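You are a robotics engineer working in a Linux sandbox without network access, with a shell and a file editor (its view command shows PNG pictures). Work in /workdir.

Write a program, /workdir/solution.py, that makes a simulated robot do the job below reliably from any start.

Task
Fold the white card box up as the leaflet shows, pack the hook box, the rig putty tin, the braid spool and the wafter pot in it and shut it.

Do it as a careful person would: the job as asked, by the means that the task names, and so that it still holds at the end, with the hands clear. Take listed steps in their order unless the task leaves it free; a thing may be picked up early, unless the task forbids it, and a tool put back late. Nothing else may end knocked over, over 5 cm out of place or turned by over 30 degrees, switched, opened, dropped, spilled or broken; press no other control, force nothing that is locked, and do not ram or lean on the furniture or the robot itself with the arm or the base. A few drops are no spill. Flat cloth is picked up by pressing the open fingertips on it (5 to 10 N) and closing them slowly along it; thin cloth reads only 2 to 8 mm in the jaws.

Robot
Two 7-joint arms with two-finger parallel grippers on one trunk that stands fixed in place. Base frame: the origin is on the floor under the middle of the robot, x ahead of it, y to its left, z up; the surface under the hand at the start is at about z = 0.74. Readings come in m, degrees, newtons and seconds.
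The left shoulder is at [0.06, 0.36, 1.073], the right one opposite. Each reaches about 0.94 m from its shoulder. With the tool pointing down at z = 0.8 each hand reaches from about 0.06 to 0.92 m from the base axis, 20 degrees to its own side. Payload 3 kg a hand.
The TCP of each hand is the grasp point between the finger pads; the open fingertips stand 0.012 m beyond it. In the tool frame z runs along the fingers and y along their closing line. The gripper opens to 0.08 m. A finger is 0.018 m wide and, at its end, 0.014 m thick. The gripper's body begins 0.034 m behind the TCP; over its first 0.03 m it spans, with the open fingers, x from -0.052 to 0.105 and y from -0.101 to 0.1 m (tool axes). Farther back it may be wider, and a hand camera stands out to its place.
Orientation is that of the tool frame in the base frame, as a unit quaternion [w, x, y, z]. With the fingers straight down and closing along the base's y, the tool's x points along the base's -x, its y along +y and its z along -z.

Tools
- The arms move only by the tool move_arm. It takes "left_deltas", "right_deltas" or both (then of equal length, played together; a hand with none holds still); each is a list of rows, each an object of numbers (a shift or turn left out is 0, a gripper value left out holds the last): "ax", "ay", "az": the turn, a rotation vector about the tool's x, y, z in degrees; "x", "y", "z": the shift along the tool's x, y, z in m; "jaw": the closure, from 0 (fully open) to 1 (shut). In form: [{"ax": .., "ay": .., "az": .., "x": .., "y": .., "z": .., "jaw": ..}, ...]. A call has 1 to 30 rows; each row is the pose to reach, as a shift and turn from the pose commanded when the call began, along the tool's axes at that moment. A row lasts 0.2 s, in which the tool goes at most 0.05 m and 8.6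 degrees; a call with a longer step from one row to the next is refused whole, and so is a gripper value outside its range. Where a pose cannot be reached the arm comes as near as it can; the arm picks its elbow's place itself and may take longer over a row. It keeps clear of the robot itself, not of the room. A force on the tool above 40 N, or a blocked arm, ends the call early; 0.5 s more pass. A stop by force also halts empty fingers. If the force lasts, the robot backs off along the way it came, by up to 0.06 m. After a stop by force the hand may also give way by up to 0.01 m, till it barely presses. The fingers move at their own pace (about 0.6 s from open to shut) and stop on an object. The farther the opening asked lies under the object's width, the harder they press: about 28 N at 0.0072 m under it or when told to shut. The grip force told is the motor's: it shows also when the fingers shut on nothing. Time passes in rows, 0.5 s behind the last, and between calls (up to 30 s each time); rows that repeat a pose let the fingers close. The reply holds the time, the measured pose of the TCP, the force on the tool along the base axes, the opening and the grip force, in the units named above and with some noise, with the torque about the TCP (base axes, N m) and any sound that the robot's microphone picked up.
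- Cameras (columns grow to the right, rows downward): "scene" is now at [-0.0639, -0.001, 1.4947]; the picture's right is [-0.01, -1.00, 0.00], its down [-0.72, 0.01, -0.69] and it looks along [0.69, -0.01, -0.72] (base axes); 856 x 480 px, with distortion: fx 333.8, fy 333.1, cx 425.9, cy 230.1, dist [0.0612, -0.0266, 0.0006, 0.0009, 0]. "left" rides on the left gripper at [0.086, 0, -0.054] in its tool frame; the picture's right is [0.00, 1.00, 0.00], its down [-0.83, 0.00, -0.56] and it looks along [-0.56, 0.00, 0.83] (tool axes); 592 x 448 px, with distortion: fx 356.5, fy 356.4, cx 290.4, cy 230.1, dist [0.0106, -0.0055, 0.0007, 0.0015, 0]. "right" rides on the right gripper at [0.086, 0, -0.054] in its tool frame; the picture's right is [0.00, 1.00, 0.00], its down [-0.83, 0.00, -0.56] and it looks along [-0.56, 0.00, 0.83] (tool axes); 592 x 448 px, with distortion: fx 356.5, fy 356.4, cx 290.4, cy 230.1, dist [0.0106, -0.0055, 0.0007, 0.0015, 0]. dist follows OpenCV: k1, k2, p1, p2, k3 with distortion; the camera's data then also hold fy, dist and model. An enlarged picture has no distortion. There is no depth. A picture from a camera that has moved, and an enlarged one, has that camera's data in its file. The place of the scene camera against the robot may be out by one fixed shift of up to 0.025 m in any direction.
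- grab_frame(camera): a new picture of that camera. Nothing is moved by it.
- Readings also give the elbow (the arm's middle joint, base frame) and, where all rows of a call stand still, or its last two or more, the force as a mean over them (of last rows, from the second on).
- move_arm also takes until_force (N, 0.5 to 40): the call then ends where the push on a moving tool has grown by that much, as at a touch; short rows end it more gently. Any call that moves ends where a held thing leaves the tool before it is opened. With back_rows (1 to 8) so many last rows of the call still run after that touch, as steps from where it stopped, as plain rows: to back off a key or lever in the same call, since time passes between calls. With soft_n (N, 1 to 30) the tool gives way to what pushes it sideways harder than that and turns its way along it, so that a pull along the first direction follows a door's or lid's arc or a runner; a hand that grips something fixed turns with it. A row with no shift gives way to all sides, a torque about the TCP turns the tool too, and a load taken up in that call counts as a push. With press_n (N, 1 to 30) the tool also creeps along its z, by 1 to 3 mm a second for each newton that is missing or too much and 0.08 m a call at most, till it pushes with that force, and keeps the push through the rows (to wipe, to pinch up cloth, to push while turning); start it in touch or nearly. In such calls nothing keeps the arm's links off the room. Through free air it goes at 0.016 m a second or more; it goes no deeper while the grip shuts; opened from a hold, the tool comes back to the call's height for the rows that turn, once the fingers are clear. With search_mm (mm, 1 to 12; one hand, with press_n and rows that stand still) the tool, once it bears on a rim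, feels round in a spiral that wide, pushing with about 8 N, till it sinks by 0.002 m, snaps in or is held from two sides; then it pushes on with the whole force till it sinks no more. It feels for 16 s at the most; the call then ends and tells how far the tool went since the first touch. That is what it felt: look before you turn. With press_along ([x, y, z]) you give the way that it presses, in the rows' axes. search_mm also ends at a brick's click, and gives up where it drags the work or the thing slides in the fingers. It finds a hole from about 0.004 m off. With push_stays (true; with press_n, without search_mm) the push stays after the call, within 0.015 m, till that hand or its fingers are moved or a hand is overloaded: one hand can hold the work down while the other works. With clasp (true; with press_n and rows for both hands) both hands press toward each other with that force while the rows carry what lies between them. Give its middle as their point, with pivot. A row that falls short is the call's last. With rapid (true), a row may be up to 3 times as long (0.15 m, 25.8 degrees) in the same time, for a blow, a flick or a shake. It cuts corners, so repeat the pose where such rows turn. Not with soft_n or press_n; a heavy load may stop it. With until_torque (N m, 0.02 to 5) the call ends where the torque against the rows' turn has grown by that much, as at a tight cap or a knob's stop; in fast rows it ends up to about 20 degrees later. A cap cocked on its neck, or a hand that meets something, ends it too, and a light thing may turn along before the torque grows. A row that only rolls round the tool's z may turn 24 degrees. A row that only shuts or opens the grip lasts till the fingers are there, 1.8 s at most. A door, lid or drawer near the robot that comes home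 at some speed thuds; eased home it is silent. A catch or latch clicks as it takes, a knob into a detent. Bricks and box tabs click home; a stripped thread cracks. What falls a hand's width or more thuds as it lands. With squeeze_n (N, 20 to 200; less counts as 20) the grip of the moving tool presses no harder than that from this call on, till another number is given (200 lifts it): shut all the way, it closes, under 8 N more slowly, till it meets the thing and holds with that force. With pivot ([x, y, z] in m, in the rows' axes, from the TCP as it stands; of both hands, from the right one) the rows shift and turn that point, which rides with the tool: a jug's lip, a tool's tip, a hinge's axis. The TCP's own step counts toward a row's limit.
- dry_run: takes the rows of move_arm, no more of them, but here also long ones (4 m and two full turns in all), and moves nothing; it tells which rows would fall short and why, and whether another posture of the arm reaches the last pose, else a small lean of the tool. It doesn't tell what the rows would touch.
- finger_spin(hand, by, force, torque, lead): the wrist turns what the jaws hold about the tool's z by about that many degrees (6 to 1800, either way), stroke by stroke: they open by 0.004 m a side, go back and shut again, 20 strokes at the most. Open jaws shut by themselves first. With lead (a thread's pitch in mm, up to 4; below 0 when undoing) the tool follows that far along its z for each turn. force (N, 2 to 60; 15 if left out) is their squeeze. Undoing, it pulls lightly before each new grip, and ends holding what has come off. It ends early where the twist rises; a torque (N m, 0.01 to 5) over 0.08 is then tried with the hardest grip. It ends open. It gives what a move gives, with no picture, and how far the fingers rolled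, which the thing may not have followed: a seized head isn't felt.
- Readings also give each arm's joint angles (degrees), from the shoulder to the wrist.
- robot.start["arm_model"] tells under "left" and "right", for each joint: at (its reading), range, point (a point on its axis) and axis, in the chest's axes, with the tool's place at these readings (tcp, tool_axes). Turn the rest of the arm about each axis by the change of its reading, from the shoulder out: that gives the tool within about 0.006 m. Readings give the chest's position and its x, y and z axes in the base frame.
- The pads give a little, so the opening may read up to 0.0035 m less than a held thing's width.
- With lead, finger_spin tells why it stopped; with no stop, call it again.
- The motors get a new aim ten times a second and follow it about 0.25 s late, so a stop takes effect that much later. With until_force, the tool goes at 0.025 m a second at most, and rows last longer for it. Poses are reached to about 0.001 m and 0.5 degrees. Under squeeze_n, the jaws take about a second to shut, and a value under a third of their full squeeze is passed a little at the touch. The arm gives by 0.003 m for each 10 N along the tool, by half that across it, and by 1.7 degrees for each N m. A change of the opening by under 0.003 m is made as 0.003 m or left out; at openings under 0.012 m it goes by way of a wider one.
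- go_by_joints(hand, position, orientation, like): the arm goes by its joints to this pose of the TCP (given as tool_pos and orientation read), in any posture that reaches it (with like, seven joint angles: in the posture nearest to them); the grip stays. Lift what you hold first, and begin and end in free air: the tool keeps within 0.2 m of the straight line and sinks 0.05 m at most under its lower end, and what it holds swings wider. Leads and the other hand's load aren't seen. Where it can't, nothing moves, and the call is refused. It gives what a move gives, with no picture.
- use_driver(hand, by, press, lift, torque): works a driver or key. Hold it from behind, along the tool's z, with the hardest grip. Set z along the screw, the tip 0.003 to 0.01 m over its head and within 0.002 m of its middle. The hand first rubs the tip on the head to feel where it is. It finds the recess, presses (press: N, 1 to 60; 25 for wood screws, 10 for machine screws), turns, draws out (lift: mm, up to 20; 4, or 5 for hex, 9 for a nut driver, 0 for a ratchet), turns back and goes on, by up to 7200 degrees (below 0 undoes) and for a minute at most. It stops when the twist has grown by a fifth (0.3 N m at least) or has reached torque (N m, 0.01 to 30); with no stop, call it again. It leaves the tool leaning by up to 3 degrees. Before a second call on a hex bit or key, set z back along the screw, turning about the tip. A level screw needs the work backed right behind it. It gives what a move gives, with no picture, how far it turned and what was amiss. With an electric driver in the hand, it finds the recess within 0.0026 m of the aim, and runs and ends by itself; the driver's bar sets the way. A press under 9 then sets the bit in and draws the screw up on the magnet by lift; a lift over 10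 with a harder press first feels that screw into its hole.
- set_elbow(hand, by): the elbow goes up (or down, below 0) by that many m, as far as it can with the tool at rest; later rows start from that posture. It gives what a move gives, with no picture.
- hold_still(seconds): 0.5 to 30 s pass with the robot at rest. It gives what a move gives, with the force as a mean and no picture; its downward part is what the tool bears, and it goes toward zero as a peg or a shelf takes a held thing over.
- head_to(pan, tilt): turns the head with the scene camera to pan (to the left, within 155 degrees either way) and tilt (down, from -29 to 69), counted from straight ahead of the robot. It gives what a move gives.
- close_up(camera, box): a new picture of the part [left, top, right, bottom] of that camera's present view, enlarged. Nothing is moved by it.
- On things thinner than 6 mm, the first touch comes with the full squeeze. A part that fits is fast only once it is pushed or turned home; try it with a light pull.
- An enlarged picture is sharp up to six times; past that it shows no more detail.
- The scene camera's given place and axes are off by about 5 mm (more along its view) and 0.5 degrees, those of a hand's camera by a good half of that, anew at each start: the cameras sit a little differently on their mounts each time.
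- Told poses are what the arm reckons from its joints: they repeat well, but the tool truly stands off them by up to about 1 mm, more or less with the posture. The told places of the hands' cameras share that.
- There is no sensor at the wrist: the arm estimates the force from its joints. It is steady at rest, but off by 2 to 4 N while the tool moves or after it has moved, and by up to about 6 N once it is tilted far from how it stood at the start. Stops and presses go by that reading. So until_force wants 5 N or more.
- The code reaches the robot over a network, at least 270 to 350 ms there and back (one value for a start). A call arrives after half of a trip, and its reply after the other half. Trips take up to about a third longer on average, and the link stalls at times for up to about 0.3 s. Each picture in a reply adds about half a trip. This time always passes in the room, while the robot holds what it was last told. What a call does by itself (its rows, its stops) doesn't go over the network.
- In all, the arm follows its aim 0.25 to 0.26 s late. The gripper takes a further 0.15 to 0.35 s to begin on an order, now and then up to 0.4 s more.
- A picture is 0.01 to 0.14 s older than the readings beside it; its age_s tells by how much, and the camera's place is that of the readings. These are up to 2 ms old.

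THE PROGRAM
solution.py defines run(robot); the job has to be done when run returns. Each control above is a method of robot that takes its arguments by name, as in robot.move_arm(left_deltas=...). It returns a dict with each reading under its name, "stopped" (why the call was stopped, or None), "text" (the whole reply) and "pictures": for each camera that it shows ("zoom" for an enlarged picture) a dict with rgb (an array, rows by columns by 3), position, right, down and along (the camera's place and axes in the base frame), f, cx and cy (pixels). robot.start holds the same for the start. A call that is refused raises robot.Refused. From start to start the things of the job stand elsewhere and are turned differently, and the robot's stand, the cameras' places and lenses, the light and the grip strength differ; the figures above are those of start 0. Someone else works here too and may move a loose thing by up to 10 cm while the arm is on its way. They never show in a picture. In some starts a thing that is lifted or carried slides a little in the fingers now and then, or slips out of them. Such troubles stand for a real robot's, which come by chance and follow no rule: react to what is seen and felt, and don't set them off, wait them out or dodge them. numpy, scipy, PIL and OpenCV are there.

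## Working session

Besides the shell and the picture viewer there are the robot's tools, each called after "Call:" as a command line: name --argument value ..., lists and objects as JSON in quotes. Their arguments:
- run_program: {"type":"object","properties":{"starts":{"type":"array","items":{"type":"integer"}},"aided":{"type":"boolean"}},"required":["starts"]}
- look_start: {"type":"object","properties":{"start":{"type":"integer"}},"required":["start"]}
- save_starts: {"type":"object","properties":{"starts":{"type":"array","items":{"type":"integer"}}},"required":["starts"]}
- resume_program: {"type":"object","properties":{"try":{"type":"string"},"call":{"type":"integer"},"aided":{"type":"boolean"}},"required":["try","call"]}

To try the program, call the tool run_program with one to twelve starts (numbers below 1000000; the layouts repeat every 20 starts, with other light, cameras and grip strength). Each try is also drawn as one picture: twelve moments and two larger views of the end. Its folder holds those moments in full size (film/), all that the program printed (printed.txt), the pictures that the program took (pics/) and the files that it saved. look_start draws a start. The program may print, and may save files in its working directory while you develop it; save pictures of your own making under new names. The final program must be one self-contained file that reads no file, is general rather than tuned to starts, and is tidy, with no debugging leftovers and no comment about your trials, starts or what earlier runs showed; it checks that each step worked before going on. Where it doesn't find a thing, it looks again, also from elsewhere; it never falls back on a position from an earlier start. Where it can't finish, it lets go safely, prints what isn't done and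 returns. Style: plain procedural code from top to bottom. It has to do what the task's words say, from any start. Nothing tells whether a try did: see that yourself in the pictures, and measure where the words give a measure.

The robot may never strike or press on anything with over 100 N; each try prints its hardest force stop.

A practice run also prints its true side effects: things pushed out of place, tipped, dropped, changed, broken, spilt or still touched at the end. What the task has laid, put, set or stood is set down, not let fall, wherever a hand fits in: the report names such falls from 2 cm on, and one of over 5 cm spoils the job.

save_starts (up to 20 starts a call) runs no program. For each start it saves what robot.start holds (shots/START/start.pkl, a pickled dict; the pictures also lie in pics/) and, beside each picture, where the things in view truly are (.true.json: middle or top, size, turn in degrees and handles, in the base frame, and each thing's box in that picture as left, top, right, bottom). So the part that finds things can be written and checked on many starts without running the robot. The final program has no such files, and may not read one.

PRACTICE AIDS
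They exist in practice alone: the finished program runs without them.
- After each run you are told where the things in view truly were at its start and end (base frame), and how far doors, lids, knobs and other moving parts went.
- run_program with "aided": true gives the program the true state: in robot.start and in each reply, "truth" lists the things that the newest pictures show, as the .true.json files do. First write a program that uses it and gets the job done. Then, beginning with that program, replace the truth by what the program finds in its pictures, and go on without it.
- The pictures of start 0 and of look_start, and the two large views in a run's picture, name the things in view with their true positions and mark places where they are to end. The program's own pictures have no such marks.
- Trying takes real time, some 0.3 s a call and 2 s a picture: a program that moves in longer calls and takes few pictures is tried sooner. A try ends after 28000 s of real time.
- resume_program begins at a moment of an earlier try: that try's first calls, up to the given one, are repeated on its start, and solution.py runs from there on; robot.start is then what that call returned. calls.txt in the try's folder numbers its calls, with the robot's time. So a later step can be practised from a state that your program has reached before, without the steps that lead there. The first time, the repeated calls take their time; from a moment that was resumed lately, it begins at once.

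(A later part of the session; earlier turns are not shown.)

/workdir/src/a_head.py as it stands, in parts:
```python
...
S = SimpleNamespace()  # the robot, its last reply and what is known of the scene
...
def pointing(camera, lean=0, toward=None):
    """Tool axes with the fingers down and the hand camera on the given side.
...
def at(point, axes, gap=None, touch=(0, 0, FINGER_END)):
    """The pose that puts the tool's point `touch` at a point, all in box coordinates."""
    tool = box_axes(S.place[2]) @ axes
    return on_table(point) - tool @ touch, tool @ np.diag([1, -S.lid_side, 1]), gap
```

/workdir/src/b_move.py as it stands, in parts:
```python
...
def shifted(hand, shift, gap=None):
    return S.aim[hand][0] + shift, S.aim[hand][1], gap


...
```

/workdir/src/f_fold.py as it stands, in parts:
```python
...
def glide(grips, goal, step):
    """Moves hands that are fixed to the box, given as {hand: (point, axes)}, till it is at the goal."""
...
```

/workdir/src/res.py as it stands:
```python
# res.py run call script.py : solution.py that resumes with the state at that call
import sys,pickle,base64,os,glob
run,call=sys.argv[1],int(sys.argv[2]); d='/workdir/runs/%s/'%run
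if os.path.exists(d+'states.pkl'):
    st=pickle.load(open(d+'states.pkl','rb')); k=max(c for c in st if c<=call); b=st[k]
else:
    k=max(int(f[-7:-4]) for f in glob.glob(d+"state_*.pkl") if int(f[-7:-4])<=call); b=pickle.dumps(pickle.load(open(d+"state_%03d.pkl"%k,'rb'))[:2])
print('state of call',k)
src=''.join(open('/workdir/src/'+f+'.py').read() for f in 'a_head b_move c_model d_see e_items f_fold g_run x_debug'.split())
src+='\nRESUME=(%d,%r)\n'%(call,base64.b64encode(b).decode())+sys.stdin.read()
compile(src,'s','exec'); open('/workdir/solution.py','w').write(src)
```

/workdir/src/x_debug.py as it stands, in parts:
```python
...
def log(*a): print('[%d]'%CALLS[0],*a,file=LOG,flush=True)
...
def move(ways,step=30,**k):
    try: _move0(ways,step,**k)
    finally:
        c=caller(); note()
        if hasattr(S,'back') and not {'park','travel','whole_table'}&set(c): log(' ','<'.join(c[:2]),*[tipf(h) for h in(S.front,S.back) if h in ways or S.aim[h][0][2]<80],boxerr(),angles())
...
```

Call:
run_program --starts '[113,114,116,117,118,119]' --aided true

```text
start 113: the program ran to its end; ended at 1168 s after 509 calls; force stops 1, the hardest at 40 N; side effects: none; picture: runs/084_start113/film.png
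truly, at the start (base frame, m): white card box middle [0.563, -0.065, 0.741], turned -156.0 degrees; hook box middle [0.464, -0.297, 0.749], turned 154.0 degrees; white card box inside top [0.563, -0.066, 0.743], turned -156.0 degrees; rig putty tin middle [0.821, -0.458, 0.749], turned -109.0 degrees; braid spool middle [0.735, 0.207, 0.749], turned 156.0 degrees; wafter pot middle [0.579, 0.294, 0.753], turned 160.0 degrees; white card box right lid wing middle [0.555, -0.325, 0.741], turned to 0.0 degrees (shut 90.0, open 0.0); white card box lid middle [0.657, -0.276, 0.741], turned to 0.0 degrees (shut 90.0, open 0.0); white card box left front ear middle [0.627, 0.093, 0.741], turned to -0.0 degrees (shut 90.0, open 0.0); white card box inner wall middle [0.49, 0.097, 0.741], turned to -0.0 degrees (shut 90.0, open 0.0); white card box wall top middle [0.502, 0.071, 0.741], turned to -0.0 degrees (shut 90.0, open 0.0); white card box back wall middle [0.611, -0.173, 0.741], turned to -0.0 degrees (shut 90.0, open 0.0); white card box right back ear middle [0.498, -0.222, 0.741], turned to 0.0 degrees (shut 90.0, open 0.0); white card box front wall middle [0.514, 0.043, 0.741], turned to -0.0 degrees (shut 90.0, open 0.0); white card box lid flap middle [0.701, -0.375, 0.741], turned to 0.0 degrees (shut 90.0, open 0.0); white card box left lid wing middle [0.761, -0.233, 0.741], turned to 0.0 degrees (shut 90.0, open 0.0)
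truly, at the end (base frame, m): white card box middle [0.492, 0.0, 0.741], turned 180.0 degrees; hook box middle [0.457, -0.043, 0.752], turned -180.0 degrees; white card box inside top [0.492, -0.002, 0.743], turned 180.0 degrees; rig putty tin middle [0.457, 0.038, 0.752], turned 180.0 degrees; braid spool middle [0.616, 0.144, 0.749], turned 136.0 degrees; wafter pot middle [0.579, 0.294, 0.753], turned 160.0 degrees; white card box lid flap middle [0.492, -0.287, 0.876], turned to 61.7 degrees (shut 90.0, open 0.0); white card box lid middle [0.492, -0.213, 0.811], turned to -0.5 degrees (shut 90.0, open 0.0); white card box left lid wing middle [0.583, -0.206, 0.831], turned to 93.4 degrees (shut 90.0, open 0.0); white card box right lid wing middle [0.402, -0.206, 0.831], turned to 95.5 degrees (shut 90.0, open 0.0); white card box wall top middle [0.492, 0.088, 0.795], turned to 84.0 degrees (shut 90.0, open 0.0); white card box back wall middle [0.492, -0.115, 0.755], turned to 30.2 degrees (shut 90.0, open 0.0); white card box front wall middle [0.492, 0.092, 0.768], turned to 89.5 degrees (shut 90.0, open 0.0); white card box left back ear middle [0.559, -0.091, 0.768], turned to 85.7 degrees (shut 90.0, open 0.0); white card box inner wall middle [0.492, 0.085, 0.769], turned to 95.2 degrees (shut 90.0, open 0.0); white card box right back ear middle [0.424, -0.091, 0.769], turned to 85.6 degrees (shut 90.0, open 0.0)
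truly, parts that move: white card box right lid wing turns from 90 (shut) to 0 (open) degrees: 0 at the start, 0 to 161.4 on the way, 95.5 at the end; white card box lid turns from 90 (shut) to 0 (open) degrees: 0 at the start, -0.5 to 12.4 on the way, -0.5 at the end; white card box left front ear turns from 90 (shut) to 0 (open) degrees: -0 at the start, -30.5 to 146.5 on the way, 89.6 at the end; white card box inner wall turns from 90 (shut) to 0 (open) degrees: -0 at the start, -0 to 108.9 on the way, 95.2 at the end; white card box wall top turns from 90 (shut) to 0 (open) degrees: -0 at the start, -0.1 to 85 on the way, 84 at the end; white card box back wall turns from 90 (shut) to 0 (open) degrees: -0 at the start, -0.1 to 30.3 on the way, 30.2 at the end; white card box right back ear turns from 90 (shut) to 0 (open) degrees: 0 at the start, -49.4 to 146.1 on the way, 85.6 at the end; white card box front wall turns from 90 (shut) to 0 (open) degrees: -0 at the start, -1 to 91.2 on the way, 89.5 at the end
Backing off: stopped in row 6 (right hand): the held thing left the tool; the commanded pose is now the measured one
Backing off: stopped in row 10 (left hand): the held thing left the tool; the commanded pose is now the measured one
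Backing off: the braid spool is nowhere to be seen
Backing off: the braid spool is nowhere to be seen
Backing off: the braid spool is nowhere to be seen
Backing off: the braid spool is nowhere to be seen
Backing off: the braid spool is nowhere to be seen
Not done: packing the items, shutting the lid (could not pack the braid spool).
Backing off: could not pack the braid spool

start 114: the program ran to its end; ended at 973 s after 394 calls; force stops 0; side effects: none; picture: runs/084_start114/film.png
truly, at the start (base frame, m): white card box middle [0.675, 0.026, 0.741], turned -166.0 degrees; hook box middle [0.733, -0.436, 0.749], turned -46.0 degrees; white card box inside top [0.675, 0.024, 0.743], turned -166.0 degrees; rig putty tin middle [0.613, -0.476, 0.749], turned 104.0 degrees; braid spool middle [0.757, 0.359, 0.749], turned 12.0 degrees; wafter pot middle [0.572, 0.282, 0.753], turned 105.0 degrees; white card box right lid wing middle [0.621, -0.229, 0.741], turned to 0.0 degrees (shut 90.0, open 0.0); white card box inner wall middle [0.633, 0.198, 0.741], turned to -0.0 degrees (shut 90.0, open 0.0); white card box wall top middle [0.64, 0.17, 0.741], turned to -0.0 degrees (shut 90.0, open 0.0); white card box lid flap middle [0.756, -0.304, 0.741], turned to 0.0 degrees (shut 90.0, open 0.0); white card box lid middle [0.73, -0.199, 0.741], turned to 0.0 degrees (shut 90.0, open 0.0); white card box front wall middle [0.647, 0.141, 0.741], turned to -0.0 degrees (shut 90.0, open 0.0); white card box right back ear middle [0.584, -0.118, 0.741], turned to 0.0 degrees (shut 90.0, open 0.0); white card box right front ear middle [0.528, 0.111, 0.741], turned to -0.0 degrees (shut 90.0, open 0.0); white card box back wall middle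 [0.703, -0.089, 0.741], turned to -0.0 degrees (shut 90.0, open 0.0); white card box left front ear middle [0.766, 0.169, 0.741], turned to -0.0 degrees (shut 90.0, open 0.0)
truly, at the end (base frame, m): white card box middle [0.544, 0.006, 0.741], turned -180.0 degrees; hook box middle [0.506, -0.035, 0.752], turned 0.0 degrees; rig putty tin middle [0.507, 0.044, 0.752], turned -179.0 degrees; braid spool middle [0.579, 0.044, 0.752], turned -3.0 degrees; wafter pot middle [0.58, -0.034, 0.756], turned 90.0 degrees; white card box wall top middle [0.543, 0.094, 0.795], turned to 81.6 degrees (shut 90.0, open 0.0); white card box front wall middle [0.543, 0.097, 0.768], turned to 89.5 degrees (shut 90.0, open 0.0); white card box inner wall middle [0.543, 0.09, 0.769], turned to 97.5 degrees (shut 90.0, open 0.0); white card box back wall middle [0.544, -0.087, 0.768], turned to 87.7 degrees (shut 90.0, open 0.0); white card box right back ear middle [0.477, -0.083, 0.768], turned to 89.7 degrees (shut 90.0, open 0.0); white card box lid flap middle [0.543, 0.086, 0.767], turned to 85.9 degrees (shut 90.0, open 0.0); white card box left back ear middle [0.612, -0.083, 0.768], turned to 89.5 degrees (shut 90.0, open 0.0); white card box lid middle [0.544, -0.001, 0.792], turned to 93.9 degrees (shut 90.0, open 0.0); white card box right side middle [0.447, 0.005, 0.768], turned to 89.6 degrees (shut 90.0, open 0.0); white card box right lid wing middle [0.453, 0.001, 0.771], turned to 94.1 degrees (shut 90.0, open 0.0)
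truly, parts that move: white card box right lid wing turns from 90 (shut) to 0 (open) degrees: 0 at the start, 0 to 160.1 on the way, 94.1 at the end; white card box inner wall turns from 90 (shut) to 0 (open) degrees: -0 at the start, -0 to 117.6 on the way, 97.5 at the end; white card box wall top turns from 90 (shut) to 0 (open) degrees: -0 at the start, -0 to 81.8 on the way, 81.6 at the end; white card box lid flap turns from 90 (shut) to 0 (open) degrees: 0 at the start, 0 to 108.5 on the way, 85.9 at the end; white card box lid turns from 90 (shut) to 0 (open) degrees: 0 at the start, -0.1 to 93.9 on the way, 93.9 at the end; white card box front wall turns from 90 (shut) to 0 (open) degrees: -0 at the start, -0.1 to 91.2 on the way, 89.5 at the end; white card box right back ear turns from 90 (shut) to 0 (open) degrees: 0 at the start, -43.5 to 146.5 on the way, 89.7 at the end; white card box right front ear turns from 90 (shut) to 0 (open) degrees: -0 at the start, -43.5 to 146.1 on the way, 89.6 at the end
The box is folded, packed and shut.

start 116: the program ran to its end; ended at 227 s after 111 calls; force stops 5, the hardest at 40 N; side effects: none; picture: runs/084_start116/film.png
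truly, at the start (base frame, m): white card box middle [0.523, -0.208, 0.741], turned -5.0 degrees; hook box middle [0.757, -0.577, 0.749], turned -162.0 degrees; white card box inside top [0.523, -0.206, 0.743], turned -5.0 degrees; rig putty tin middle [0.667, -0.593, 0.749], turned 2.0 degrees; braid spool middle [0.593, 0.272, 0.749], turned -84.0 degrees; wafter pot middle [0.745, 0.114, 0.753], turned -108.0 degrees; white card box lid middle [0.544, 0.022, 0.741], turned to 0.0 degrees (shut 90.0, open 0.0); white card box right lid wing middle [0.657, 0.015, 0.741], turned to 0.0 degrees (shut 90.0, open 0.0); white card box back wall middle [0.534, -0.09, 0.741], turned to -0.0 degrees (shut 90.0, open 0.0); white card box lid flap middle [0.554, 0.13, 0.741], turned to 0.0 degrees (shut 90.0, open 0.0); white card box left lid wing middle [0.432, 0.036, 0.741], turned to 0.0 degrees (shut 90.0, open 0.0); white card box right back ear middle [0.656, -0.102, 0.741], turned to 0.0 degrees (shut 90.0, open 0.0); white card box left back ear middle [0.411, -0.08, 0.741], turned to 0.0 degrees (shut 90.0, open 0.0); white card box inner wall middle [0.507, -0.385, 0.741], turned to -0.0 degrees (shut 90.0, open 0.0); white card box wall top middle [0.509, -0.356, 0.741], turned to -0.0 degrees (shut 90.0, open 0.0); white card box front wall middle [0.512, -0.326, 0.741], turned to -0.0 degrees (shut 90.0, open 0.0)
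truly, at the end (base frame, m): white card box middle [0.483, -0.03, 0.742], turned 0.0 degrees; white card box inside top [0.483, -0.029, 0.743], turned 0.0 degrees; braid spool middle [0.702, 0.339, 0.749], turned -85.0 degrees; wafter pot middle [0.745, 0.114, 0.753], turned -108.0 degrees; white card box lid flap middle [0.483, 0.309, 0.742], turned to 0.0 degrees (shut 90.0, open 0.0); white card box inner wall middle [0.483, -0.208, 0.742], turned to 0.0 degrees (shut 90.0, open 0.0); white card box lid middle [0.483, 0.201, 0.741], turned to 0.0 degrees (shut 90.0, open 0.0); white card box right lid wing middle [0.596, 0.205, 0.742], turned to 0.1 degrees (shut 90.0, open 0.0); white card box wall top middle [0.483, -0.178, 0.741], turned to 0.0 degrees (shut 90.0, open 0.0); white card box left lid wing middle [0.37, 0.204, 0.742], turned to 0.1 degrees (shut 90.0, open 0.0); white card box front wall middle [0.483, -0.149, 0.742], turned to -0.0 degrees (shut 90.0, open 0.0); white card box right front ear middle [0.606, -0.148, 0.742], turned to 0.0 degrees (shut 90.0, open 0.0); white card box left front ear middle [0.36, -0.148, 0.742], turned to 0.0 degrees (shut 90.0, open 0.0); white card box back wall middle [0.483, 0.088, 0.741], turned to 0.0 degrees (shut 90.0, open 0.0); white card box right back ear middle [0.606, 0.087, 0.742], turned to 0.0 degrees (shut 90.0, open 0.0); white card box left back ear middle [0.36, 0.087, 0.742], turned to 0.0 degrees (shut 90.0, open 0.0)
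truly, parts that move: white card box lid turns from 90 (shut) to 0 (open) degrees: 0 at the start, 0 to 0 on the way, 0 at the end; white card box right lid wing turns from 90 (shut) to 0 (open) degrees: 0 at the start, 0 to 0.1 on the way, 0.1 at the end; white card box back wall turns from 90 (shut) to 0 (open) degrees: -0 at the start, -0 to -0 on the way, 0 at the end; white card box lid flap turns from 90 (shut) to 0 (open) degrees: 0 at the start, 0 to 0 on the way, 0 at the end; white card box left lid wing turns from 90 (shut) to 0 (open) degrees: 0 at the start, 0 to 0.1 on the way, 0.1 at the end; white card box right back ear turns from 90 (shut) to 0 (open) degrees: 0 at the start, 0 to 0 on the way, 0 at the end; white card box left back ear turns from 90 (shut) to 0 (open) degrees: 0 at the start, 0 to 0 on the way, 0 at the end; white card box inner wall turns from 90 (shut) to 0 (open) degrees: -0 at the start, -0 to -0 on the way, 0 at the end
Backing off: stopped in row 8 (right hand): the force on the tool passed its limit at 40 N (the readings are from after the stop); the commanded pose is now the measured one
Backing off: stopped in row 8 (right hand): the force on the tool passed its limit at 40 N (the readings are from after the stop); the commanded pose is now the measured one
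Backing off: stopped in row 7 (right hand): the force on the tool passed its limit at 40 N (the readings are from after the stop); the commanded pose is now the measured one
Backing off: stopped in row 4 (right hand): the force on the tool passed its limit at 40 N (the readings are from after the stop); the commanded pose is now the measured one
Backing off: stopped in row 4 (right hand): the force on the tool passed its limit at 40 N (the readings are from after the stop); the commanded pose is now the measured one
Not done: folding the box, packing the items, shutting the lid (could not raise a side).
Backing off: could not raise a side

start 117: the program ran to its end; ended at 984 s after 383 calls; force stops 1, the hardest at 52 N; side effects: none; picture: runs/084_start117/film.png
truly, at the start (base frame, m): white card box middle [0.642, 0.086, 0.741], turned 161.0 degrees; hook box middle [0.466, -0.32, 0.749], turned 60.0 degrees; white card box inside top [0.641, 0.084, 0.743], turned 161.0 degrees; rig putty tin middle [0.751, -0.331, 0.749], turned 68.0 degrees; braid spool middle [0.709, 0.403, 0.749], turned -24.0 degrees; wafter pot middle [0.515, 0.373, 0.753], turned 59.0 degrees; white card box lid flap middle [0.529, -0.234, 0.741], turned to 0.0 degrees (shut 90.0, open 0.0); white card box lid middle [0.565, -0.132, 0.741], turned to 0.0 degrees (shut 90.0, open 0.0); white card box right lid wing middle [0.457, -0.098, 0.741], turned to 0.0 degrees (shut 90.0, open 0.0); white card box left lid wing middle [0.67, -0.173, 0.741], turned to 0.0 degrees (shut 90.0, open 0.0); white card box back wall middle [0.602, -0.026, 0.741], turned to -0.0 degrees (shut 90.0, open 0.0); white card box right front ear middle [0.565, 0.238, 0.741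], turned to -0.0 degrees (shut 90.0, open 0.0); white card box right back ear middle [0.486, 0.016, 0.741], turned to 0.0 degrees (shut 90.0, open 0.0); white card box right side middle [0.525, 0.127, 0.741], turned to 0.0 degrees (shut 90.0, open 0.0); white card box left back ear middle [0.718, -0.066, 0.741], turned to 0.0 degrees (shut 90.0, open 0.0); white card box front wall middle [0.681, 0.198, 0.741], turned to -0.0 degrees (shut 90.0, open 0.0)
truly, at the end (base frame, m): white card box middle [0.491, 0.013, 0.741], turned -180.0 degrees; hook box middle [0.455, -0.028, 0.752], turned -2.0 degrees; rig putty tin middle [0.456, 0.049, 0.752], turned 0.0 degrees; braid spool middle [0.526, 0.052, 0.752], turned -38.0 degrees; wafter pot middle [0.528, -0.025, 0.756], turned 44.0 degrees; white card box wall top middle [0.491, 0.101, 0.795], turned to 88.7 degrees (shut 90.0, open 0.0); white card box front wall middle [0.491, 0.105, 0.768], turned to 89.5 degrees (shut 90.0, open 0.0); white card box inner wall middle [0.491, 0.098, 0.769], turned to 90.6 degrees (shut 90.0, open 0.0); white card box lid flap middle [0.491, 0.093, 0.766], turned to 85.6 degrees (shut 90.0, open 0.0); white card box back wall middle [0.491, -0.08, 0.768], turned to 87.8 degrees (shut 90.0, open 0.0); white card box left back ear middle [0.558, -0.075, 0.768], turned to 89.5 degrees (shut 90.0, open 0.0); white card box right back ear middle [0.424, -0.076, 0.768], turned to 89.5 degrees (shut 90.0, open 0.0); white card box lid middle [0.491, 0.006, 0.792], turned to 94.2 degrees (shut 90.0, open 0.0); white card box left side middle [0.587, 0.013, 0.768], turned to 90.0 degrees (shut 90.0, open 0.0); white card box left lid wing middle [0.582, 0.009, 0.771], turned to 93.5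 degrees (shut 90.0, open 0.0); white card box right side middle [0.394, 0.013, 0.768], turned to 89.6 degrees (shut 90.0, open 0.0)
truly, parts that move: white card box lid flap turns from 90 (shut) to 0 (open) degrees: 0 at the start, 0 to 107.4 on the way, 85.6 at the end; white card box lid turns from 90 (shut) to 0 (open) degrees: 0 at the start, -0.5 to 94.2 on the way, 94.2 at the end; white card box right lid wing turns from 90 (shut) to 0 (open) degrees: 0 at the start, 0 to 161.4 on the way, 95.6 at the end; white card box left lid wing turns from 90 (shut) to 0 (open) degrees: 0 at the start, 0 to 159 on the way, 93.5 at the end; white card box back wall turns from 90 (shut) to 0 (open) degrees: -0 at the start, -0.6 to 90.5 on the way, 87.8 at the end; white card box right front ear turns from 90 (shut) to 0 (open) degrees: -0 at the start, -47 to 146.1 on the way, 89.6 at the end; white card box right back ear turns from 90 (shut) to 0 (open) degrees: 0 at the start, -46.9 to 146.3 on the way, 89.5 at the end; white card box right side turns from 90 (shut) to 0 (open) degrees: 0 at the start, 0 to 151.6 on the way, 89.6 at the end
The box is folded, packed and shut.

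start 118: the program ran to its end; ended at 963 s after 386 calls; force stops 0; side effects: none; picture: runs/084_start118/film.png
truly, at the start (base frame, m): white card box middle [0.677, -0.033, 0.741], turned -170.0 degrees; hook box middle [0.813, -0.474, 0.749], turned 27.0 degrees; white card box inside top [0.677, -0.035, 0.743], turned -170.0 degrees; rig putty tin middle [0.568, -0.466, 0.749], turned 156.0 degrees; braid spool middle [0.727, 0.249, 0.749], turned -146.0 degrees; wafter pot middle [0.614, 0.319, 0.753], turned 170.0 degrees; white card box inner wall middle [0.647, 0.142, 0.741], turned to -0.0 degrees (shut 90.0, open 0.0); white card box wall top middle [0.652, 0.113, 0.741], turned to -0.0 degrees (shut 90.0, open 0.0); white card box front wall middle [0.657, 0.083, 0.741], turned to -0.0 degrees (shut 90.0, open 0.0); white card box right front ear middle [0.536, 0.062, 0.741], turned to -0.0 degrees (shut 90.0, open 0.0); white card box left front ear middle [0.779, 0.103, 0.741], turned to -0.0 degrees (shut 90.0, open 0.0); white card box right lid wing middle [0.605, -0.283, 0.741], turned to 0.0 degrees (shut 90.0, open 0.0); white card box right back ear middle [0.575, -0.17, 0.741], turned to 0.0 degrees (shut 90.0, open 0.0); white card box lid middle [0.716, -0.261, 0.741], turned to 0.0 degrees (shut 90.0, open 0.0); white card box right side middle [0.556, -0.054, 0.741], turned to 0.0 degrees (shut 90.0, open 0.0); white card box left side middle [0.798, -0.013, 0.741], turned to 0.0 degrees (shut 90.0, open 0.0)
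truly, at the end (base frame, m): white card box middle [0.543, 0.006, 0.741], turned -179.0 degrees; hook box middle [0.507, -0.036, 0.752], turned 0.0 degrees; rig putty tin middle [0.507, 0.043, 0.752], turned -179.0 degrees; braid spool middle [0.579, 0.044, 0.752], turned -161.0 degrees; wafter pot middle [0.581, -0.033, 0.756], turned 156.0 degrees; white card box wall top middle [0.542, 0.095, 0.795], turned to 81.6 degrees (shut 90.0, open 0.0); white card box front wall middle [0.542, 0.098, 0.768], turned to 89.5 degrees (shut 90.0, open 0.0); white card box inner wall middle [0.543, 0.091, 0.769], turned to 97.6 degrees (shut 90.0, open 0.0); white card box back wall middle [0.544, -0.086, 0.768], turned to 87.8 degrees (shut 90.0, open 0.0); white card box right back ear middle [0.477, -0.083, 0.768], turned to 89.7 degrees (shut 90.0, open 0.0); white card box lid flap middle [0.543, 0.086, 0.766], turned to 85.4 degrees (shut 90.0, open 0.0); white card box left back ear middle [0.611, -0.082, 0.768], turned to 89.5 degrees (shut 90.0, open 0.0); white card box lid middle [0.543, -0.001, 0.791], turned to 94.4 degrees (shut 90.0, open 0.0); white card box right side middle [0.447, 0.005, 0.768], turned to 89.7 degrees (shut 90.0, open 0.0); white card box right lid wing middle [0.453, 0.001, 0.77], turned to 94.0 degrees (shut 90.0, open 0.0)
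truly, parts that move: white card box inner wall turns from 90 (shut) to 0 (open) degrees: -0 at the start, -0 to 116.7 on the way, 97.6 at the end; white card box wall top turns from 90 (shut) to 0 (open) degrees: -0 at the start, -0.1 to 81.7 on the way, 81.6 at the end; white card box front wall turns from 90 (shut) to 0 (open) degrees: -0 at the start, -0.5 to 91.2 on the way, 89.5 at the end; white card box right front ear turns from 90 (shut) to 0 (open) degrees: -0 at the start, -46.5 to 146.3 on the way, 89.6 at the end; white card box left front ear turns from 90 (shut) to 0 (open) degrees: -0 at the start, -27.9 to 146.2 on the way, 89.6 at the end; white card box right lid wing turns from 90 (shut) to 0 (open) degrees: 0 at the start, 0 to 160.3 on the way, 94 at the end; white card box right back ear turns from 90 (shut) to 0 (open) degrees: 0 at the start, -46.4 to 146.2 on the way, 89.7 at the end; white card box lid turns from 90 (shut) to 0 (open) degrees: 0 at the start, -0.5 to 94.4 on the way, 94.4 at the end
The box is folded, packed and shut.

start 119: the program ran to its end; ended at 975 s after 394 calls; force stops 1, the hardest at 40 N; side effects: none; picture: runs/084_start119/film.png
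truly, at the start (base frame, m): white card box middle [0.538, 0.025, 0.741], turned -165.0 degrees; hook box middle [0.689, -0.404, 0.749], turned -169.0 degrees; white card box inside top [0.538, 0.023, 0.743], turned -165.0 degrees; rig putty tin middle [0.439, -0.487, 0.749], turned 128.0 degrees; braid spool middle [0.431, 0.361, 0.749], turned 59.0 degrees; wafter pot middle [0.608, 0.317, 0.753], turned 63.0 degrees; white card box lid flap middle [0.627, -0.303, 0.741], turned to 0.0 degrees (shut 90.0, open 0.0); white card box lid middle [0.599, -0.198, 0.741], turned to 0.0 degrees (shut 90.0, open 0.0); white card box right lid wing middle [0.491, -0.231, 0.741], turned to 0.0 degrees (shut 90.0, open 0.0); white card box left front ear middle [0.625, 0.171, 0.741], turned to -0.0 degrees (shut 90.0, open 0.0); white card box inner wall middle [0.49, 0.196, 0.741], turned to -0.0 degrees (shut 90.0, open 0.0); white card box wall top middle [0.498, 0.168, 0.741], turned to -0.0 degrees (shut 90.0, open 0.0); white card box front wall middle [0.506, 0.139, 0.741], turned to -0.0 degrees (shut 90.0, open 0.0); white card box left lid wing middle [0.708, -0.172, 0.741], turned to 0.0 degrees (shut 90.0, open 0.0); white card box back wall middle [0.569, -0.089, 0.741], turned to -0.0 degrees (shut 90.0, open 0.0); white card box left side middle [0.656, 0.057, 0.741], turned to 0.0 degrees (shut 90.0, open 0.0)
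truly, at the end (base frame, m): white card box middle [0.492, 0.017, 0.741], turned 180.0 degrees; hook box middle [0.456, -0.026, 0.752], turned 180.0 degrees; rig putty tin middle [0.458, 0.055, 0.752], turned 179.0 degrees; braid spool middle [0.528, 0.055, 0.752], turned 43.0 degrees; wafter pot middle [0.529, -0.022, 0.756], turned 48.0 degrees; white card box wall top middle [0.493, 0.106, 0.795], turned to 84.1 degrees (shut 90.0, open 0.0); white card box front wall middle [0.493, 0.109, 0.768], turned to 89.5 degrees (shut 90.0, open 0.0); white card box inner wall middle [0.493, 0.102, 0.769], turned to 95.0 degrees (shut 90.0, open 0.0); white card box lid flap middle [0.493, 0.097, 0.767], turned to 85.8 degrees (shut 90.0, open 0.0); white card box back wall middle [0.491, -0.075, 0.768], turned to 87.7 degrees (shut 90.0, open 0.0); white card box left back ear middle [0.559, -0.072, 0.768], turned to 89.5 degrees (shut 90.0, open 0.0); white card box right back ear middle [0.424, -0.071, 0.768], turned to 89.6 degrees (shut 90.0, open 0.0); white card box lid middle [0.492, 0.01, 0.792], turned to 94.0 degrees (shut 90.0, open 0.0); white card box left side middle [0.589, 0.016, 0.768], turned to 89.7 degrees (shut 90.0, open 0.0); white card box left lid wing middle [0.583, 0.012, 0.771], turned to 93.5 degrees (shut 90.0, open 0.0); white card box right side middle [0.396, 0.018, 0.768], turned to 89.6 degrees (shut 90.0, open 0.0)
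truly, parts that move: white card box lid flap turns from 90 (shut) to 0 (open) degrees: 0 at the start, 0 to 106.8 on the way, 85.8 at the end; white card box lid turns from 90 (shut) to 0 (open) degrees: 0 at the start, -0.5 to 94 on the way, 94 at the end; white card box right lid wing turns from 90 (shut) to 0 (open) degrees: 0 at the start, 0 to 162.5 on the way, 96.1 at the end; white card box left front ear turns from 90 (shut) to 0 (open) degrees: -0 at the start, -32.6 to 146.3 on the way, 89.6 at the end; white card box inner wall turns from 90 (shut) to 0 (open) degrees: -0 at the start, -0 to 107.2 on the way, 95 at the end; white card box wall top turns from 90 (shut) to 0 (open) degrees: -0 at the start, -0 to 84.2 on the way, 84.1 at the end; white card box front wall turns from 90 (shut) to 0 (open) degrees: -0 at the start, -0.4 to 91.3 on the way, 89.5 at the end; white card box left lid wing turns from 90 (shut) to 0 (open) degrees: 0 at the start, 0 to 159 on the way, 93.5 at the end
Backing off: stopped in row 3 (right hand): the force on the tool passed its limit at 40 N (the readings are from after the stop); the commanded pose is now the measured one
The box is folded, packed and shut.
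```

```bash
cd /workdir; grep -v "MOVED" runs/084_start116/log.txt | cut -c1-190 | sed -n 1,60p
```

```text
[17] item survey scene hook box (array([ 755.7, -577. ]), 104) err (array([-1.3,  0. ]), 'dz 0', 'yaw -4')
[17] item survey scene rig putty tin (array([ 665., -592.]), 92) err (array([-2.,  1.]), 'dz 0', 'yaw 0')
[17] item survey scene braid spool (array([594.1, 272. ]), 0) err (array([1.1, 0. ]), 'dz 0', '')
[17] item survey scene wafter pot (array([743.8, 113. ]), 0) err (array([-1.2, -1. ]), 'dz 0', '')
[20] item stays_put left braid spool (array([593.1, 272. ]), 0) err (array([0.1, 0. ]), 'dz 0', '')
[21]   pick_up<clear_way L [-25. 484.  26.] F[ 3. -0.  0.] o80  
[22] item stays_put left braid spool (array([593.1, 271. ]), 0) err (array([ 0.1, -1. ]), 'dz 0', '')
[23]   pick_up<clear_way L [-25. 484.   7.] F[ 2. -0.  0.] o80  
[24]   set_gap<pick_up L [-25. 484.   7.] F[1. 0. 1.] o52  
[26]   set_down<put_aside L [-127.  561.   22.] F[1. 1. 0.] o52  
[27]   set_down<put_aside L [-127.  561.    7.] F[1. 1. 1.] o52  
[28]   set_gap<set_down L [-127.  561.    7.] F[1. 1. 2.] o59  
[29]   set_down<put_aside L [-127.  562.   77.] F[ 1. -0.  0.] o59  
[30] item set_down left braid spool (array([701.8, 339. ]), 0) err (array([-0.2,  0. ]), 'dz 0', '')
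[32] LOOK t=63 [ 522.5 -207.6   84.6] err [-0.5  0.4 -0.4] sup 1.00 
[35] confirm right 401 0.92 drag
[36]   drag<bring F [   1. -150.   10.] F[ 1.  1. -2.] o30 L [  0. 240.  10.] F[1. 2. 1.] o30  
[37]   drag<bring F [   0. -150.    3.] F[ 4. -4. 14.] o30 L [ -0. 240.   3.] F[ 3.  4. 13.] o30  
[38] TEXT stopped in row 8 (right hand): the force on the tool passed its limit at 40 N (the readings are from after the
[38]   glide<drag F [ -30. -300.    3.] F[-1.  1.  0.] o30 L [-54.  89.   3.] F[1. 1. 1.] o30 box[-44 -154 -3] 
[38] TROUBLE stopped in row 8 (right hand): the force on the tool passed its limit at 40 N (t
[39]   set_gap<back_off F [ -30. -300.    3.] F[-1. -0. -1.] o30 L [-54.  88.   3.] F[2. 2. 0.] o40 box[-44 -154 -3] 
[40]   back_off<back_off F [ -30. -300.    4.] F[-1. -0. -1.] o30 L [-54.  89.  44.] F[2. 1. 1.] o40 box[-44 -154 -3] 
[41]   set_gap<back_off F [ -30. -300.    3.] F[-1. -0. -1.] o40 L [-54.  88.  43.] F[2. 2. 1.] o40 box[-44 -154 -3] 
[42]   back_off<back_off F [ -30. -300.   43.] F[ 0. -0. -1.] o40 L [-54.  88.  43.] F[2. 1. 1.] o40 box[-44 -154 -3] 
[48] LOOK t=95 [ 513.  -153.5   86.5] err [ 0.   0.5 -0.5] sup 1.00 
[51] confirm right 395 0.93 drag
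[52]   drag<bring F [  -0. -150.   10.] F[-1.  0. -0.] o30 L [ -0. 239.  10.] F[1. 0. 2.] o30  
[53]   drag<bring F [  -1. -150.    3.] F[ 3. -2. 15.] o30 L [ -0. 240.   3.] F[ 4.  4. 13.] o30  
[54] TEXT stopped in row 8 (right hand): the force on the tool passed its limit at 40 N (the readings are from after the
[54]   glide<drag F [ -24. -250.    4.] F[-1.  2. -0.] o30 L [-39. 140.   4.] F[2. 1. 4.] o30 box[-33 -101 -2] 
[54] TROUBLE stopped in row 8 (right hand): the force on the tool passed its limit at 40 N (t
[55]   set_gap<back_off F [ -24. -251.    4.] F[-1.  1.  0.] o30 L [-39. 140.   4.] F[ 1. -1.  1.] o40 box[-33 -101 -2] 
[56]   back_off<back_off F [ -24. -251.    4.] F[-1.  1.  0.] o30 L [-39. 140.  43.] F[1. 0. 2.] o40 box[-33 -101 -2] 
[57]   set_gap<back_off F [ -24. -251.    4.] F[-1.  1. -0.] o40 L [-39. 140.  43.] F[1. 1. 2.] o40 box[-33 -101 -2] 
[58]   back_off<back_off F [ -24. -251.   44.] F[ 1.  0. -1.] o40 L [-39. 140.  43.] F[1. 0. 2.] o40 box[-33 -101 -2] 
[65] LOOK t=129 [ 502.2 -100.1   87.8] err [ 0.2  0.9 -0.2] sup 1.00 
[68] confirm right 394 0.91 drag
[69]   drag<bring F [  -0. -150.    9.] F[-0.  1. -0.] o30 L [  0. 240.  10.] F[1. 0. 0.] o30  
[70]   drag<bring F [  -1. -150.    4.] F[ 3. -2. 17.] o30 L [ -0. 240.   3.] F[ 2.  4. 14.] o30  
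[71] TEXT stopped in row 7 (right hand): the force on the tool passed its limit at 40 N (the readings are from after the
[71]   glide<drag F [ -19. -212.    4.] F[-0.  2.  3.] o30 L [-25. 178.   3.] F[1. 1. 0.] o30 box[-24 -64 -1] 
[71] TROUBLE stopped in row 7 (right hand): the force on the tool passed its limit at 40 N (t
[72]   set_gap<back_off F [ -19. -212.    4.] F[-1.  1. -0.] o30 L [-25. 178.   3.] F[1. 2. 0.] o40 box[-23 -64 -1] 
[73]   back_off<back_off F [ -19. -212.    4.] F[-2.  0. -1.] o30 L [-25. 178.  43.] F[1. 1. 0.] o40 box[-24 -64 -1] 
[74]   set_gap<back_off F [ -19. -212.    4.] F[-2.  0. -1.] o40 L [-25. 178.  43.] F[1. 1. 0.] o40 box[-24 -64 -1] 
[75]   back_off<back_off F [ -18. -213.   43.] F[-1. -0. -1.] o40 L [-25. 178.  43.] F[1. 1. 1.] o40 box[-24 -64 -1] 
[81] LOOK t=163 [492.6 -63.   89. ] err [-0.4  1.  -0. ] sup 1.00 
[84] confirm right 394 0.90 drag
[85]   drag<bring F [   0. -150.   10.] F[-1. -1. -0.] o30 L [ -0. 240.  10.] F[ 2. -0.  0.] o30  
[86]   drag<bring F [   0. -151.    3.] F[ 2. -3. 13.] o30 L [ -0. 240.   3.] F[ 4.  3. 14.] o30  
[87] TEXT stopped in row 4 (right hand): the force on the tool passed its limit at 40 N (the readings are from after the
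[87]   glide<drag F [ -16. -197.    3.] F[0. 1. 1.] o30 L [-21. 194.   3.] F[2. 3. 1.] o30 box[-18 -46 0] 
[87] TROUBLE stopped in row 4 (right hand): the force on the tool passed its limit at 40 N (t
[88]   set_gap<back_off F [ -16. -197.    3.] F[-0. -0. -0.] o30 L [-22. 193.   3.] F[1. 1. 1.] o40 box[-18 -46 0] 
[89]   back_off<back_off F [ -16. -197.    3.] F[-1. -0. -0.] o30 L [-21. 193.  43.] F[ 0.  2. -0.] o40 box[-18 -46 0] 
[90]   set_gap<back_off F [ -16. -197.    3.] F[-1. -0. -1.] o40 L [-21. 193.  43.] F[ 1.  2. -0.] o40 box[-18 -46 0] 
[91]   back_off<back_off F [ -16. -198.   43.] F[-1. -1. -2.] o40 L [-21. 193.  43.] F[ 0.  2. -0.] o40 box[-18 -46 0] 
[97] LOOK t=196 [487.5 -45.2  89.6] err [ 0.5  0.8 -0.4] sup 1.00 fe+=0 be+=0
[100] confirm right 397 0.90 drag
```

```bash
cd /workdir; for r in 117 119; do echo == $r; grep -B6 -A8 "TEXT stopped" runs/084_start$r/log.txt | cut -c1-190; done
```

```text
== 117
[184]   astride<click_tabs F [ -2. -86.  12.] F[ 4. -4. 24.] o16 L [  3. 201.  25.] F[ 0. -0.  1.] o80  
[185]   astride<click_tabs F [ -1. -86.  17.] F[ 0.  0. -0.] o16 L [  3. 201.  25.] F[ 0. -1.  1.] o80  
[186]   astride<click_tabs F [ -1. -86.  17.] F[ 0. -1. -0.] o9 L [  3. 201.  25.] F[ 0. -1.  1.] o80  top=73 inne=107
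[187]   astride<click_tabs F [ -1. -86.  17.] F[-0. -0. -1.] o16 L [  3. 201.  25.] F[-0. -1.  1.] o80  inne=106
[188]   astride<click_tabs F [ -1. -86.  17.] F[-0. -0. -1.] o9 L [  3. 201.  25.] F[ 0. -1.  1.] o80  
[189] TEXT heard: click, click
[189] TEXT stopped in row 8 (left hand): the force on the tool passed its limit at 52 N (the readings are from after the 
[189]   astride<click_tabs F [ -2. -86.  11.] F[-0. -1.  2.] o10 L [  3. 201.  25.] F[0. 0. 1.] o80 box[1 3 -0] top=82 inne=99
[190]   astride<click_tabs F [ -2. -84.  10.] F[ 0. -3. 22.] o16 L [  3. 201.  25.] F[0. 0. 1.] o80 box[1 3 -0] top=89 inne=91
[191]   astride<click_tabs F [  0. -86.  17.] F[-0.  0. -1.] o16 L [  3. 201.  25.] F[0. 0. 1.] o80 box[1 3 -0] 
[192]   set_gap<click_tabs F [  0. -86.  17.] F[ 0.  0. -1.] o30 L [  3. 201.  25.] F[0. 0. 1.] o80 box[1 3 -0] 
[193]   click_tabs<roll_over F [  0. -86.  76.] F[-1. -0. -0.] o30 L [  3. 201.  25.] F[ 1. -1.  2.] o80 box[1 3 -0] 
[195] LOOK t=506 [471.6  -5.6 -91.8] err [0.6 0.4 0.2] sup 0.97 be+=86 be-=86
[198] confirm left 280 0.83 tow
[199]   tow<bring F [-97. -20.  66.] F[ 0. -1.  2.] o44  s+=89
== 119
[146]   raise_front F [  -0. -229.    1.] F[-1. -3.  6.] o13 L [ 0. 27.  5.] F[-1. -1. 20.] o80  
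[147]   raise_front F [  -0. -223.    1.] F[-2. -2.  4.] o14 L [ 0. 27.  5.] F[-0. -1. 20.] o80  
[148]   raise_front F [  -0. -222.    1.] F[-2. -5.  5.] o13 L [ 0. 27.  5.] F[-1. -1. 20.] o80  
[149]   raise_front F [  -1. -222.    1.] F[-1. -7.  5.] o13 L [ 0. 27.  5.] F[-1. -1. 20.] o80  
[150]   raise_front F [  -1. -222.    1.] F[ -1. -10.   6.] o12 L [ 0. 27.  5.] F[-1. -1. 20.] o80  
[151]   raise_front F [  -1. -220.    1.] F[ -1. -12.   6.] o12 L [ 1. 28.  5.] F[-1.  2. 21.] o80  
[152] TEXT stopped in row 3 (right hand): the force on the tool passed its limit at 40 N (the readings are from after the
[152]   raise_front F [  -0. -219.    2.] F[-1.  1.  1.] o14 L [ 1. 28.  6.] F[1. 1. 1.] o80 box[1 5 1] 
[152] TROUBLE stopped in row 3 (right hand): the force on the tool passed its limit at 40 N (t
[153]   set_gap<back_off F [  -1. -219.    2.] F[-0.  1.  0.] o24 L [ 1. 28.  6.] F[1. 1. 1.] o80 box[1 9 1] 
[154]   back_off<back_off F [  -1. -219.   42.] F[-0.  0. -1.] o24 L [ 1. 28.  6.] F[1. 1. 1.] o80 box[1 9 1] 
[155]   set_gap<back_off F [  -1. -219.   42.] F[-0.  0. -1.] o24 L [ 1. 28.  6.] F[1. 1. 1.] o80 box[1 9 1] 
[156]   back_off<back_off F [  -1. -219.   42.] F[-1.  0. -1.] o24 L [ 1. 40. 44.] F[1. 1. 1.] o80 box[1 9 1] 
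[158] LOOK t=381 [471.   -8.  -89.7] err [ 1.  -0.  -0.7] sup 0.97 fron=1 s+=85 fe+=85 be+=86 s-=85 fe-=85 be-=86
[161] confirm right 296 0.80 hold_down
```

View /workdir/runs/084_start116/film.png

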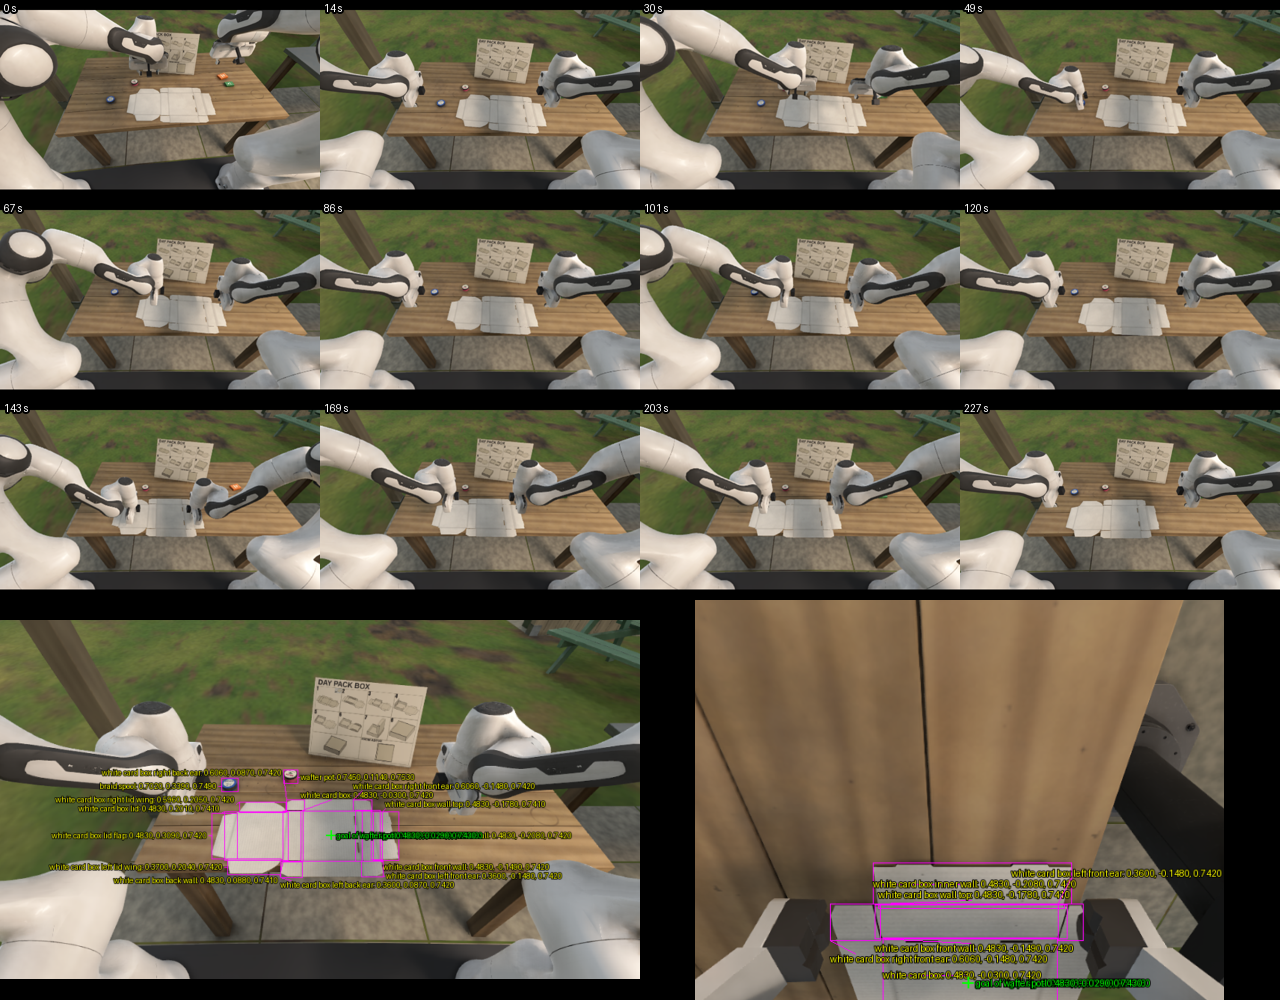

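```bash
cd /workdir; for d in runs/075_start* runs/080_start* runs/084_start*; do echo $d $(grep -m1 "drag<bring F .*  [0-9]\.\] F" $d/log.txt | tail -1 | cut -c1-0) ; grep "glide<drag" $d/log.txt | head -2 | cut -c1-150; done 2>/dev/null
```

```text
runs/075_start101
[86]   glide<drag F [  -2. -150.    3.] F[-3. -4. 14.] o30 L [ -2. 239.   3.] F[-5.  0. 12.] o30 box[-26 -2 1] 
[97]   glide<drag F [  -3. -150.    3.] F[-6. -2. 13.] o29 L [ -2. 240.   3.] F[-7.  2. 12.] o30 box[-4 0 0] 
runs/075_start107
[53]   glide<drag F [  -2. -148.    3.] F[-5.  4. 10.] o30 L [ -2. 242.   3.] F[-1.  5. 14.] o30 box[-17 10 0] 
[65]   glide<drag F [  -3. -149.    3.] F[-7.  1. 10.] o30 L [ -3. 242.   3.] F[-6.  5. 11.] o29 box[-3 2 0] 
runs/075_start110
[55]   glide<drag F [  -1. -148.    3.] F[-3.  3. 12.] o30 L [ -2. 242.   3.] F[-3.  6. 15.] o29 box[-17 7 1] 
[64]   glide<drag F [  -2. -148.    3.] F[-4.  1. 13.] o29 L [ -2. 241.   3.] F[-5.  3. 14.] o28 box[-6 0 0] 
runs/075_start115
[35]   glide<drag F [  -3. -151.    3.] F[-4. -4. 11.] o30 L [ -1. 238.   4.] F[-3. -1. 13.] o30 box[-41 -2 -8] 
[46]   glide<drag F [  -3. -150.    3.] F[-6. -1. 11.] o29 L [ -1. 239.   3.] F[-2.  1. 15.] o30 box[-20 1 -4] 
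runs/080_start103
[38]   glide<drag F [  -3. -151.    3.] F[-5. -3. 14.] o29 L [ -2. 238.   3.] F[-5. -2. 14.] o30 box[-32 -6 -4] 
[50]   glide<drag F [  -3. -151.    3.] F[-6. -2. 14.] o30 L [ -2. 239.   3.] F[-5. -2. 13.] o30 box[-11 -1 -2] 
runs/080_start106
[53]   glide<drag F [  -2. -152.    4.] F[-1. -9. 18.] o29 L [ -2. 240.   3.] F[-7. -0. 13.] o29 box[-23 -7 4] 
[62]   glide<drag F [  -2. -151.    3.] F[-5. -2. 16.] o29 L [ -2. 241.   3.] F[-8.  1. 13.] o29 box[-9 -3 1] 
runs/080_start108
[38]   glide<drag F [  -2. -150.    3.] F[-6. -1. 11.] o29 L [ -2. 240.   3.] F[-8.  0. 10.] o29 box[-14 -1 -2] 
[47]   glide<drag F [  -2. -149.    3.] F[-2. -2. 11.] o29 L [ -3. 240.   3.] F[-5. -0. 11.] o29 box[-7 -1 0] 
runs/080_start109
[38]   glide<drag F [  -2. -150.    3.] F[-6. -1. 12.] o29 L [ -0. 241.   3.] F[ 4.  7. 17.] o30 box[-34 5 -12] 
[50]   glide<drag F [  -3. -150.    4.] F[-6. -2. 10.] o29 L [ -0. 240.   3.] F[ 5.  4. 15.] o30 box[-16 0 -5] 
runs/080_start111
[61]   glide<drag F [  -1. -149.    3.] F[-3.  4. 12.] o29 L [ -2. 242.   3.] F[-6.  5. 12.] o30 box[-19 7 -1] 
[70]   glide<drag F [  -2. -150.    3.] F[-5.  3. 14.] o29 L [ -2. 241.   3.] F[-7.  1. 12.] o29 box[-4 2 0] 
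runs/080_start112
[53]   glide<drag F [  -3. -151.    3.] F[-4. -4. 13.] o29 L [ -1. 238.   3.] F[ 1. -4. 12.] o29 box[-21 -9 4] 
[63]   glide<drag F [  -3. -152.    3.] F[-6. -4. 12.] o29 L [ -1. 238.   3.] F[-1. -2. 12.] o30 box[-7 -2 1] 
runs/084_start113
[39]   glide<drag F [  -1. -148.    3.] F[-1.  4. 13.] o30 L [ -3. 241.   3.] F[-6.  3. 14.] o29 box[-14 5 4] 
[48]   glide<drag F [  -1. -149.    3.] F[-1.  2. 13.] o29 L [ -3. 241.   3.] F[-7.  4. 12.] o28 box[-4 0 1] 
runs/084_start114
[54]   glide<drag F [  -3. -150.    3.] F[-6. -2. 13.] o29 L [ -2. 240.   3.] F[-6. -1. 12.] o30 box[-25 -2 3] 
[67]   glide<drag F [  -2. -150.    3.] F[-6. -2. 13.] o29 L [ -2. 240.   3.] F[-5.  0. 13.] o29 box[-6 0 1] 
runs/084_start116
[38]   glide<drag F [ -30. -300.    3.] F[-1.  1.  0.] o30 L [-54.  89.   3.] F[1. 1. 1.] o30 box[-44 -154 -3] 
[54]   glide<drag F [ -24. -250.    4.] F[-1.  2. -0.] o30 L [-39. 140.   4.] F[2. 1. 4.] o30 box[-33 -101 -2] 
runs/084_start117
[39]   glide<drag F [  -2. -152.    3.] F[-5. -6. 14.] o30 L [ -2. 238.   3.] F[-3. -2. 14.] o30 box[-28 -9 -3] 
[52]   glide<drag F [  -3. -151.    3.] F[-5. -5. 14.] o30 L [ -2. 238.   3.] F[-3. -1. 13.] o29 box[-10 -2 -1] 
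runs/084_start118
[53]   glide<drag F [  -2. -148.    3.] F[-6. -0. 10.] o29 L [ -2. 241.   3.] F[-4.  3. 12.] o30 box[-24 4 2] 
[66]   glide<drag F [  -2. -149.    3.] F[-6. -0. 10.] o29 L [ -3. 240.   3.] F[-6.  2. 14.] o29 box[-6 1 0] 
runs/084_start119
[37]   glide<drag F [  -3. -151.    4.] F[-7. -3. 17.] o30 L [ -4. 239.   3.] F[-6.  1. 16.] o29 box[-21 -4 5] 
[46]   glide<drag F [  -3. -150.    4.] F[-6. -2. 15.] o29 L [ -4. 240.   3.] F[-9.  1. 13.] o29 box[-7 -1 1] 
```

```bash
cd /workdir/src; python3 res.py 084_start116 35 <<'E'
def main():
    for z,step in ((-2,4),(0,10),(0,4),(-2,10),(-2,2)):
        log('--- z',z,'step',step)
        grips = {S.front: (np.array([0, -150, z]), pointing(-V)), S.back: (np.array([0, 240, z]), pointing(V))}
        for height, st in ((12, 20), (0, 3)):
            move({hand: [at(point + height * Z, axes)] for hand, (point, axes) in grips.items()}, st)
        for dy in (90,-90):
            try: glide(grips, S.place+(0,dy,0), step)
            except Trouble as t: log('STOP'); break
        move({hand: [shifted(hand, 30 * Z)] for hand in grips})
        r=S.robot.grab_frame(camera='scene'); b=NOW['white card box']; S.place=np.r_[np.array(b['centre'][:2])*1000,b['yaw']+90]
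        move({hand: [at(point + 30 * Z, axes)] for hand, (point, axes) in grips.items()})
E
```

```text
state of call 34
```

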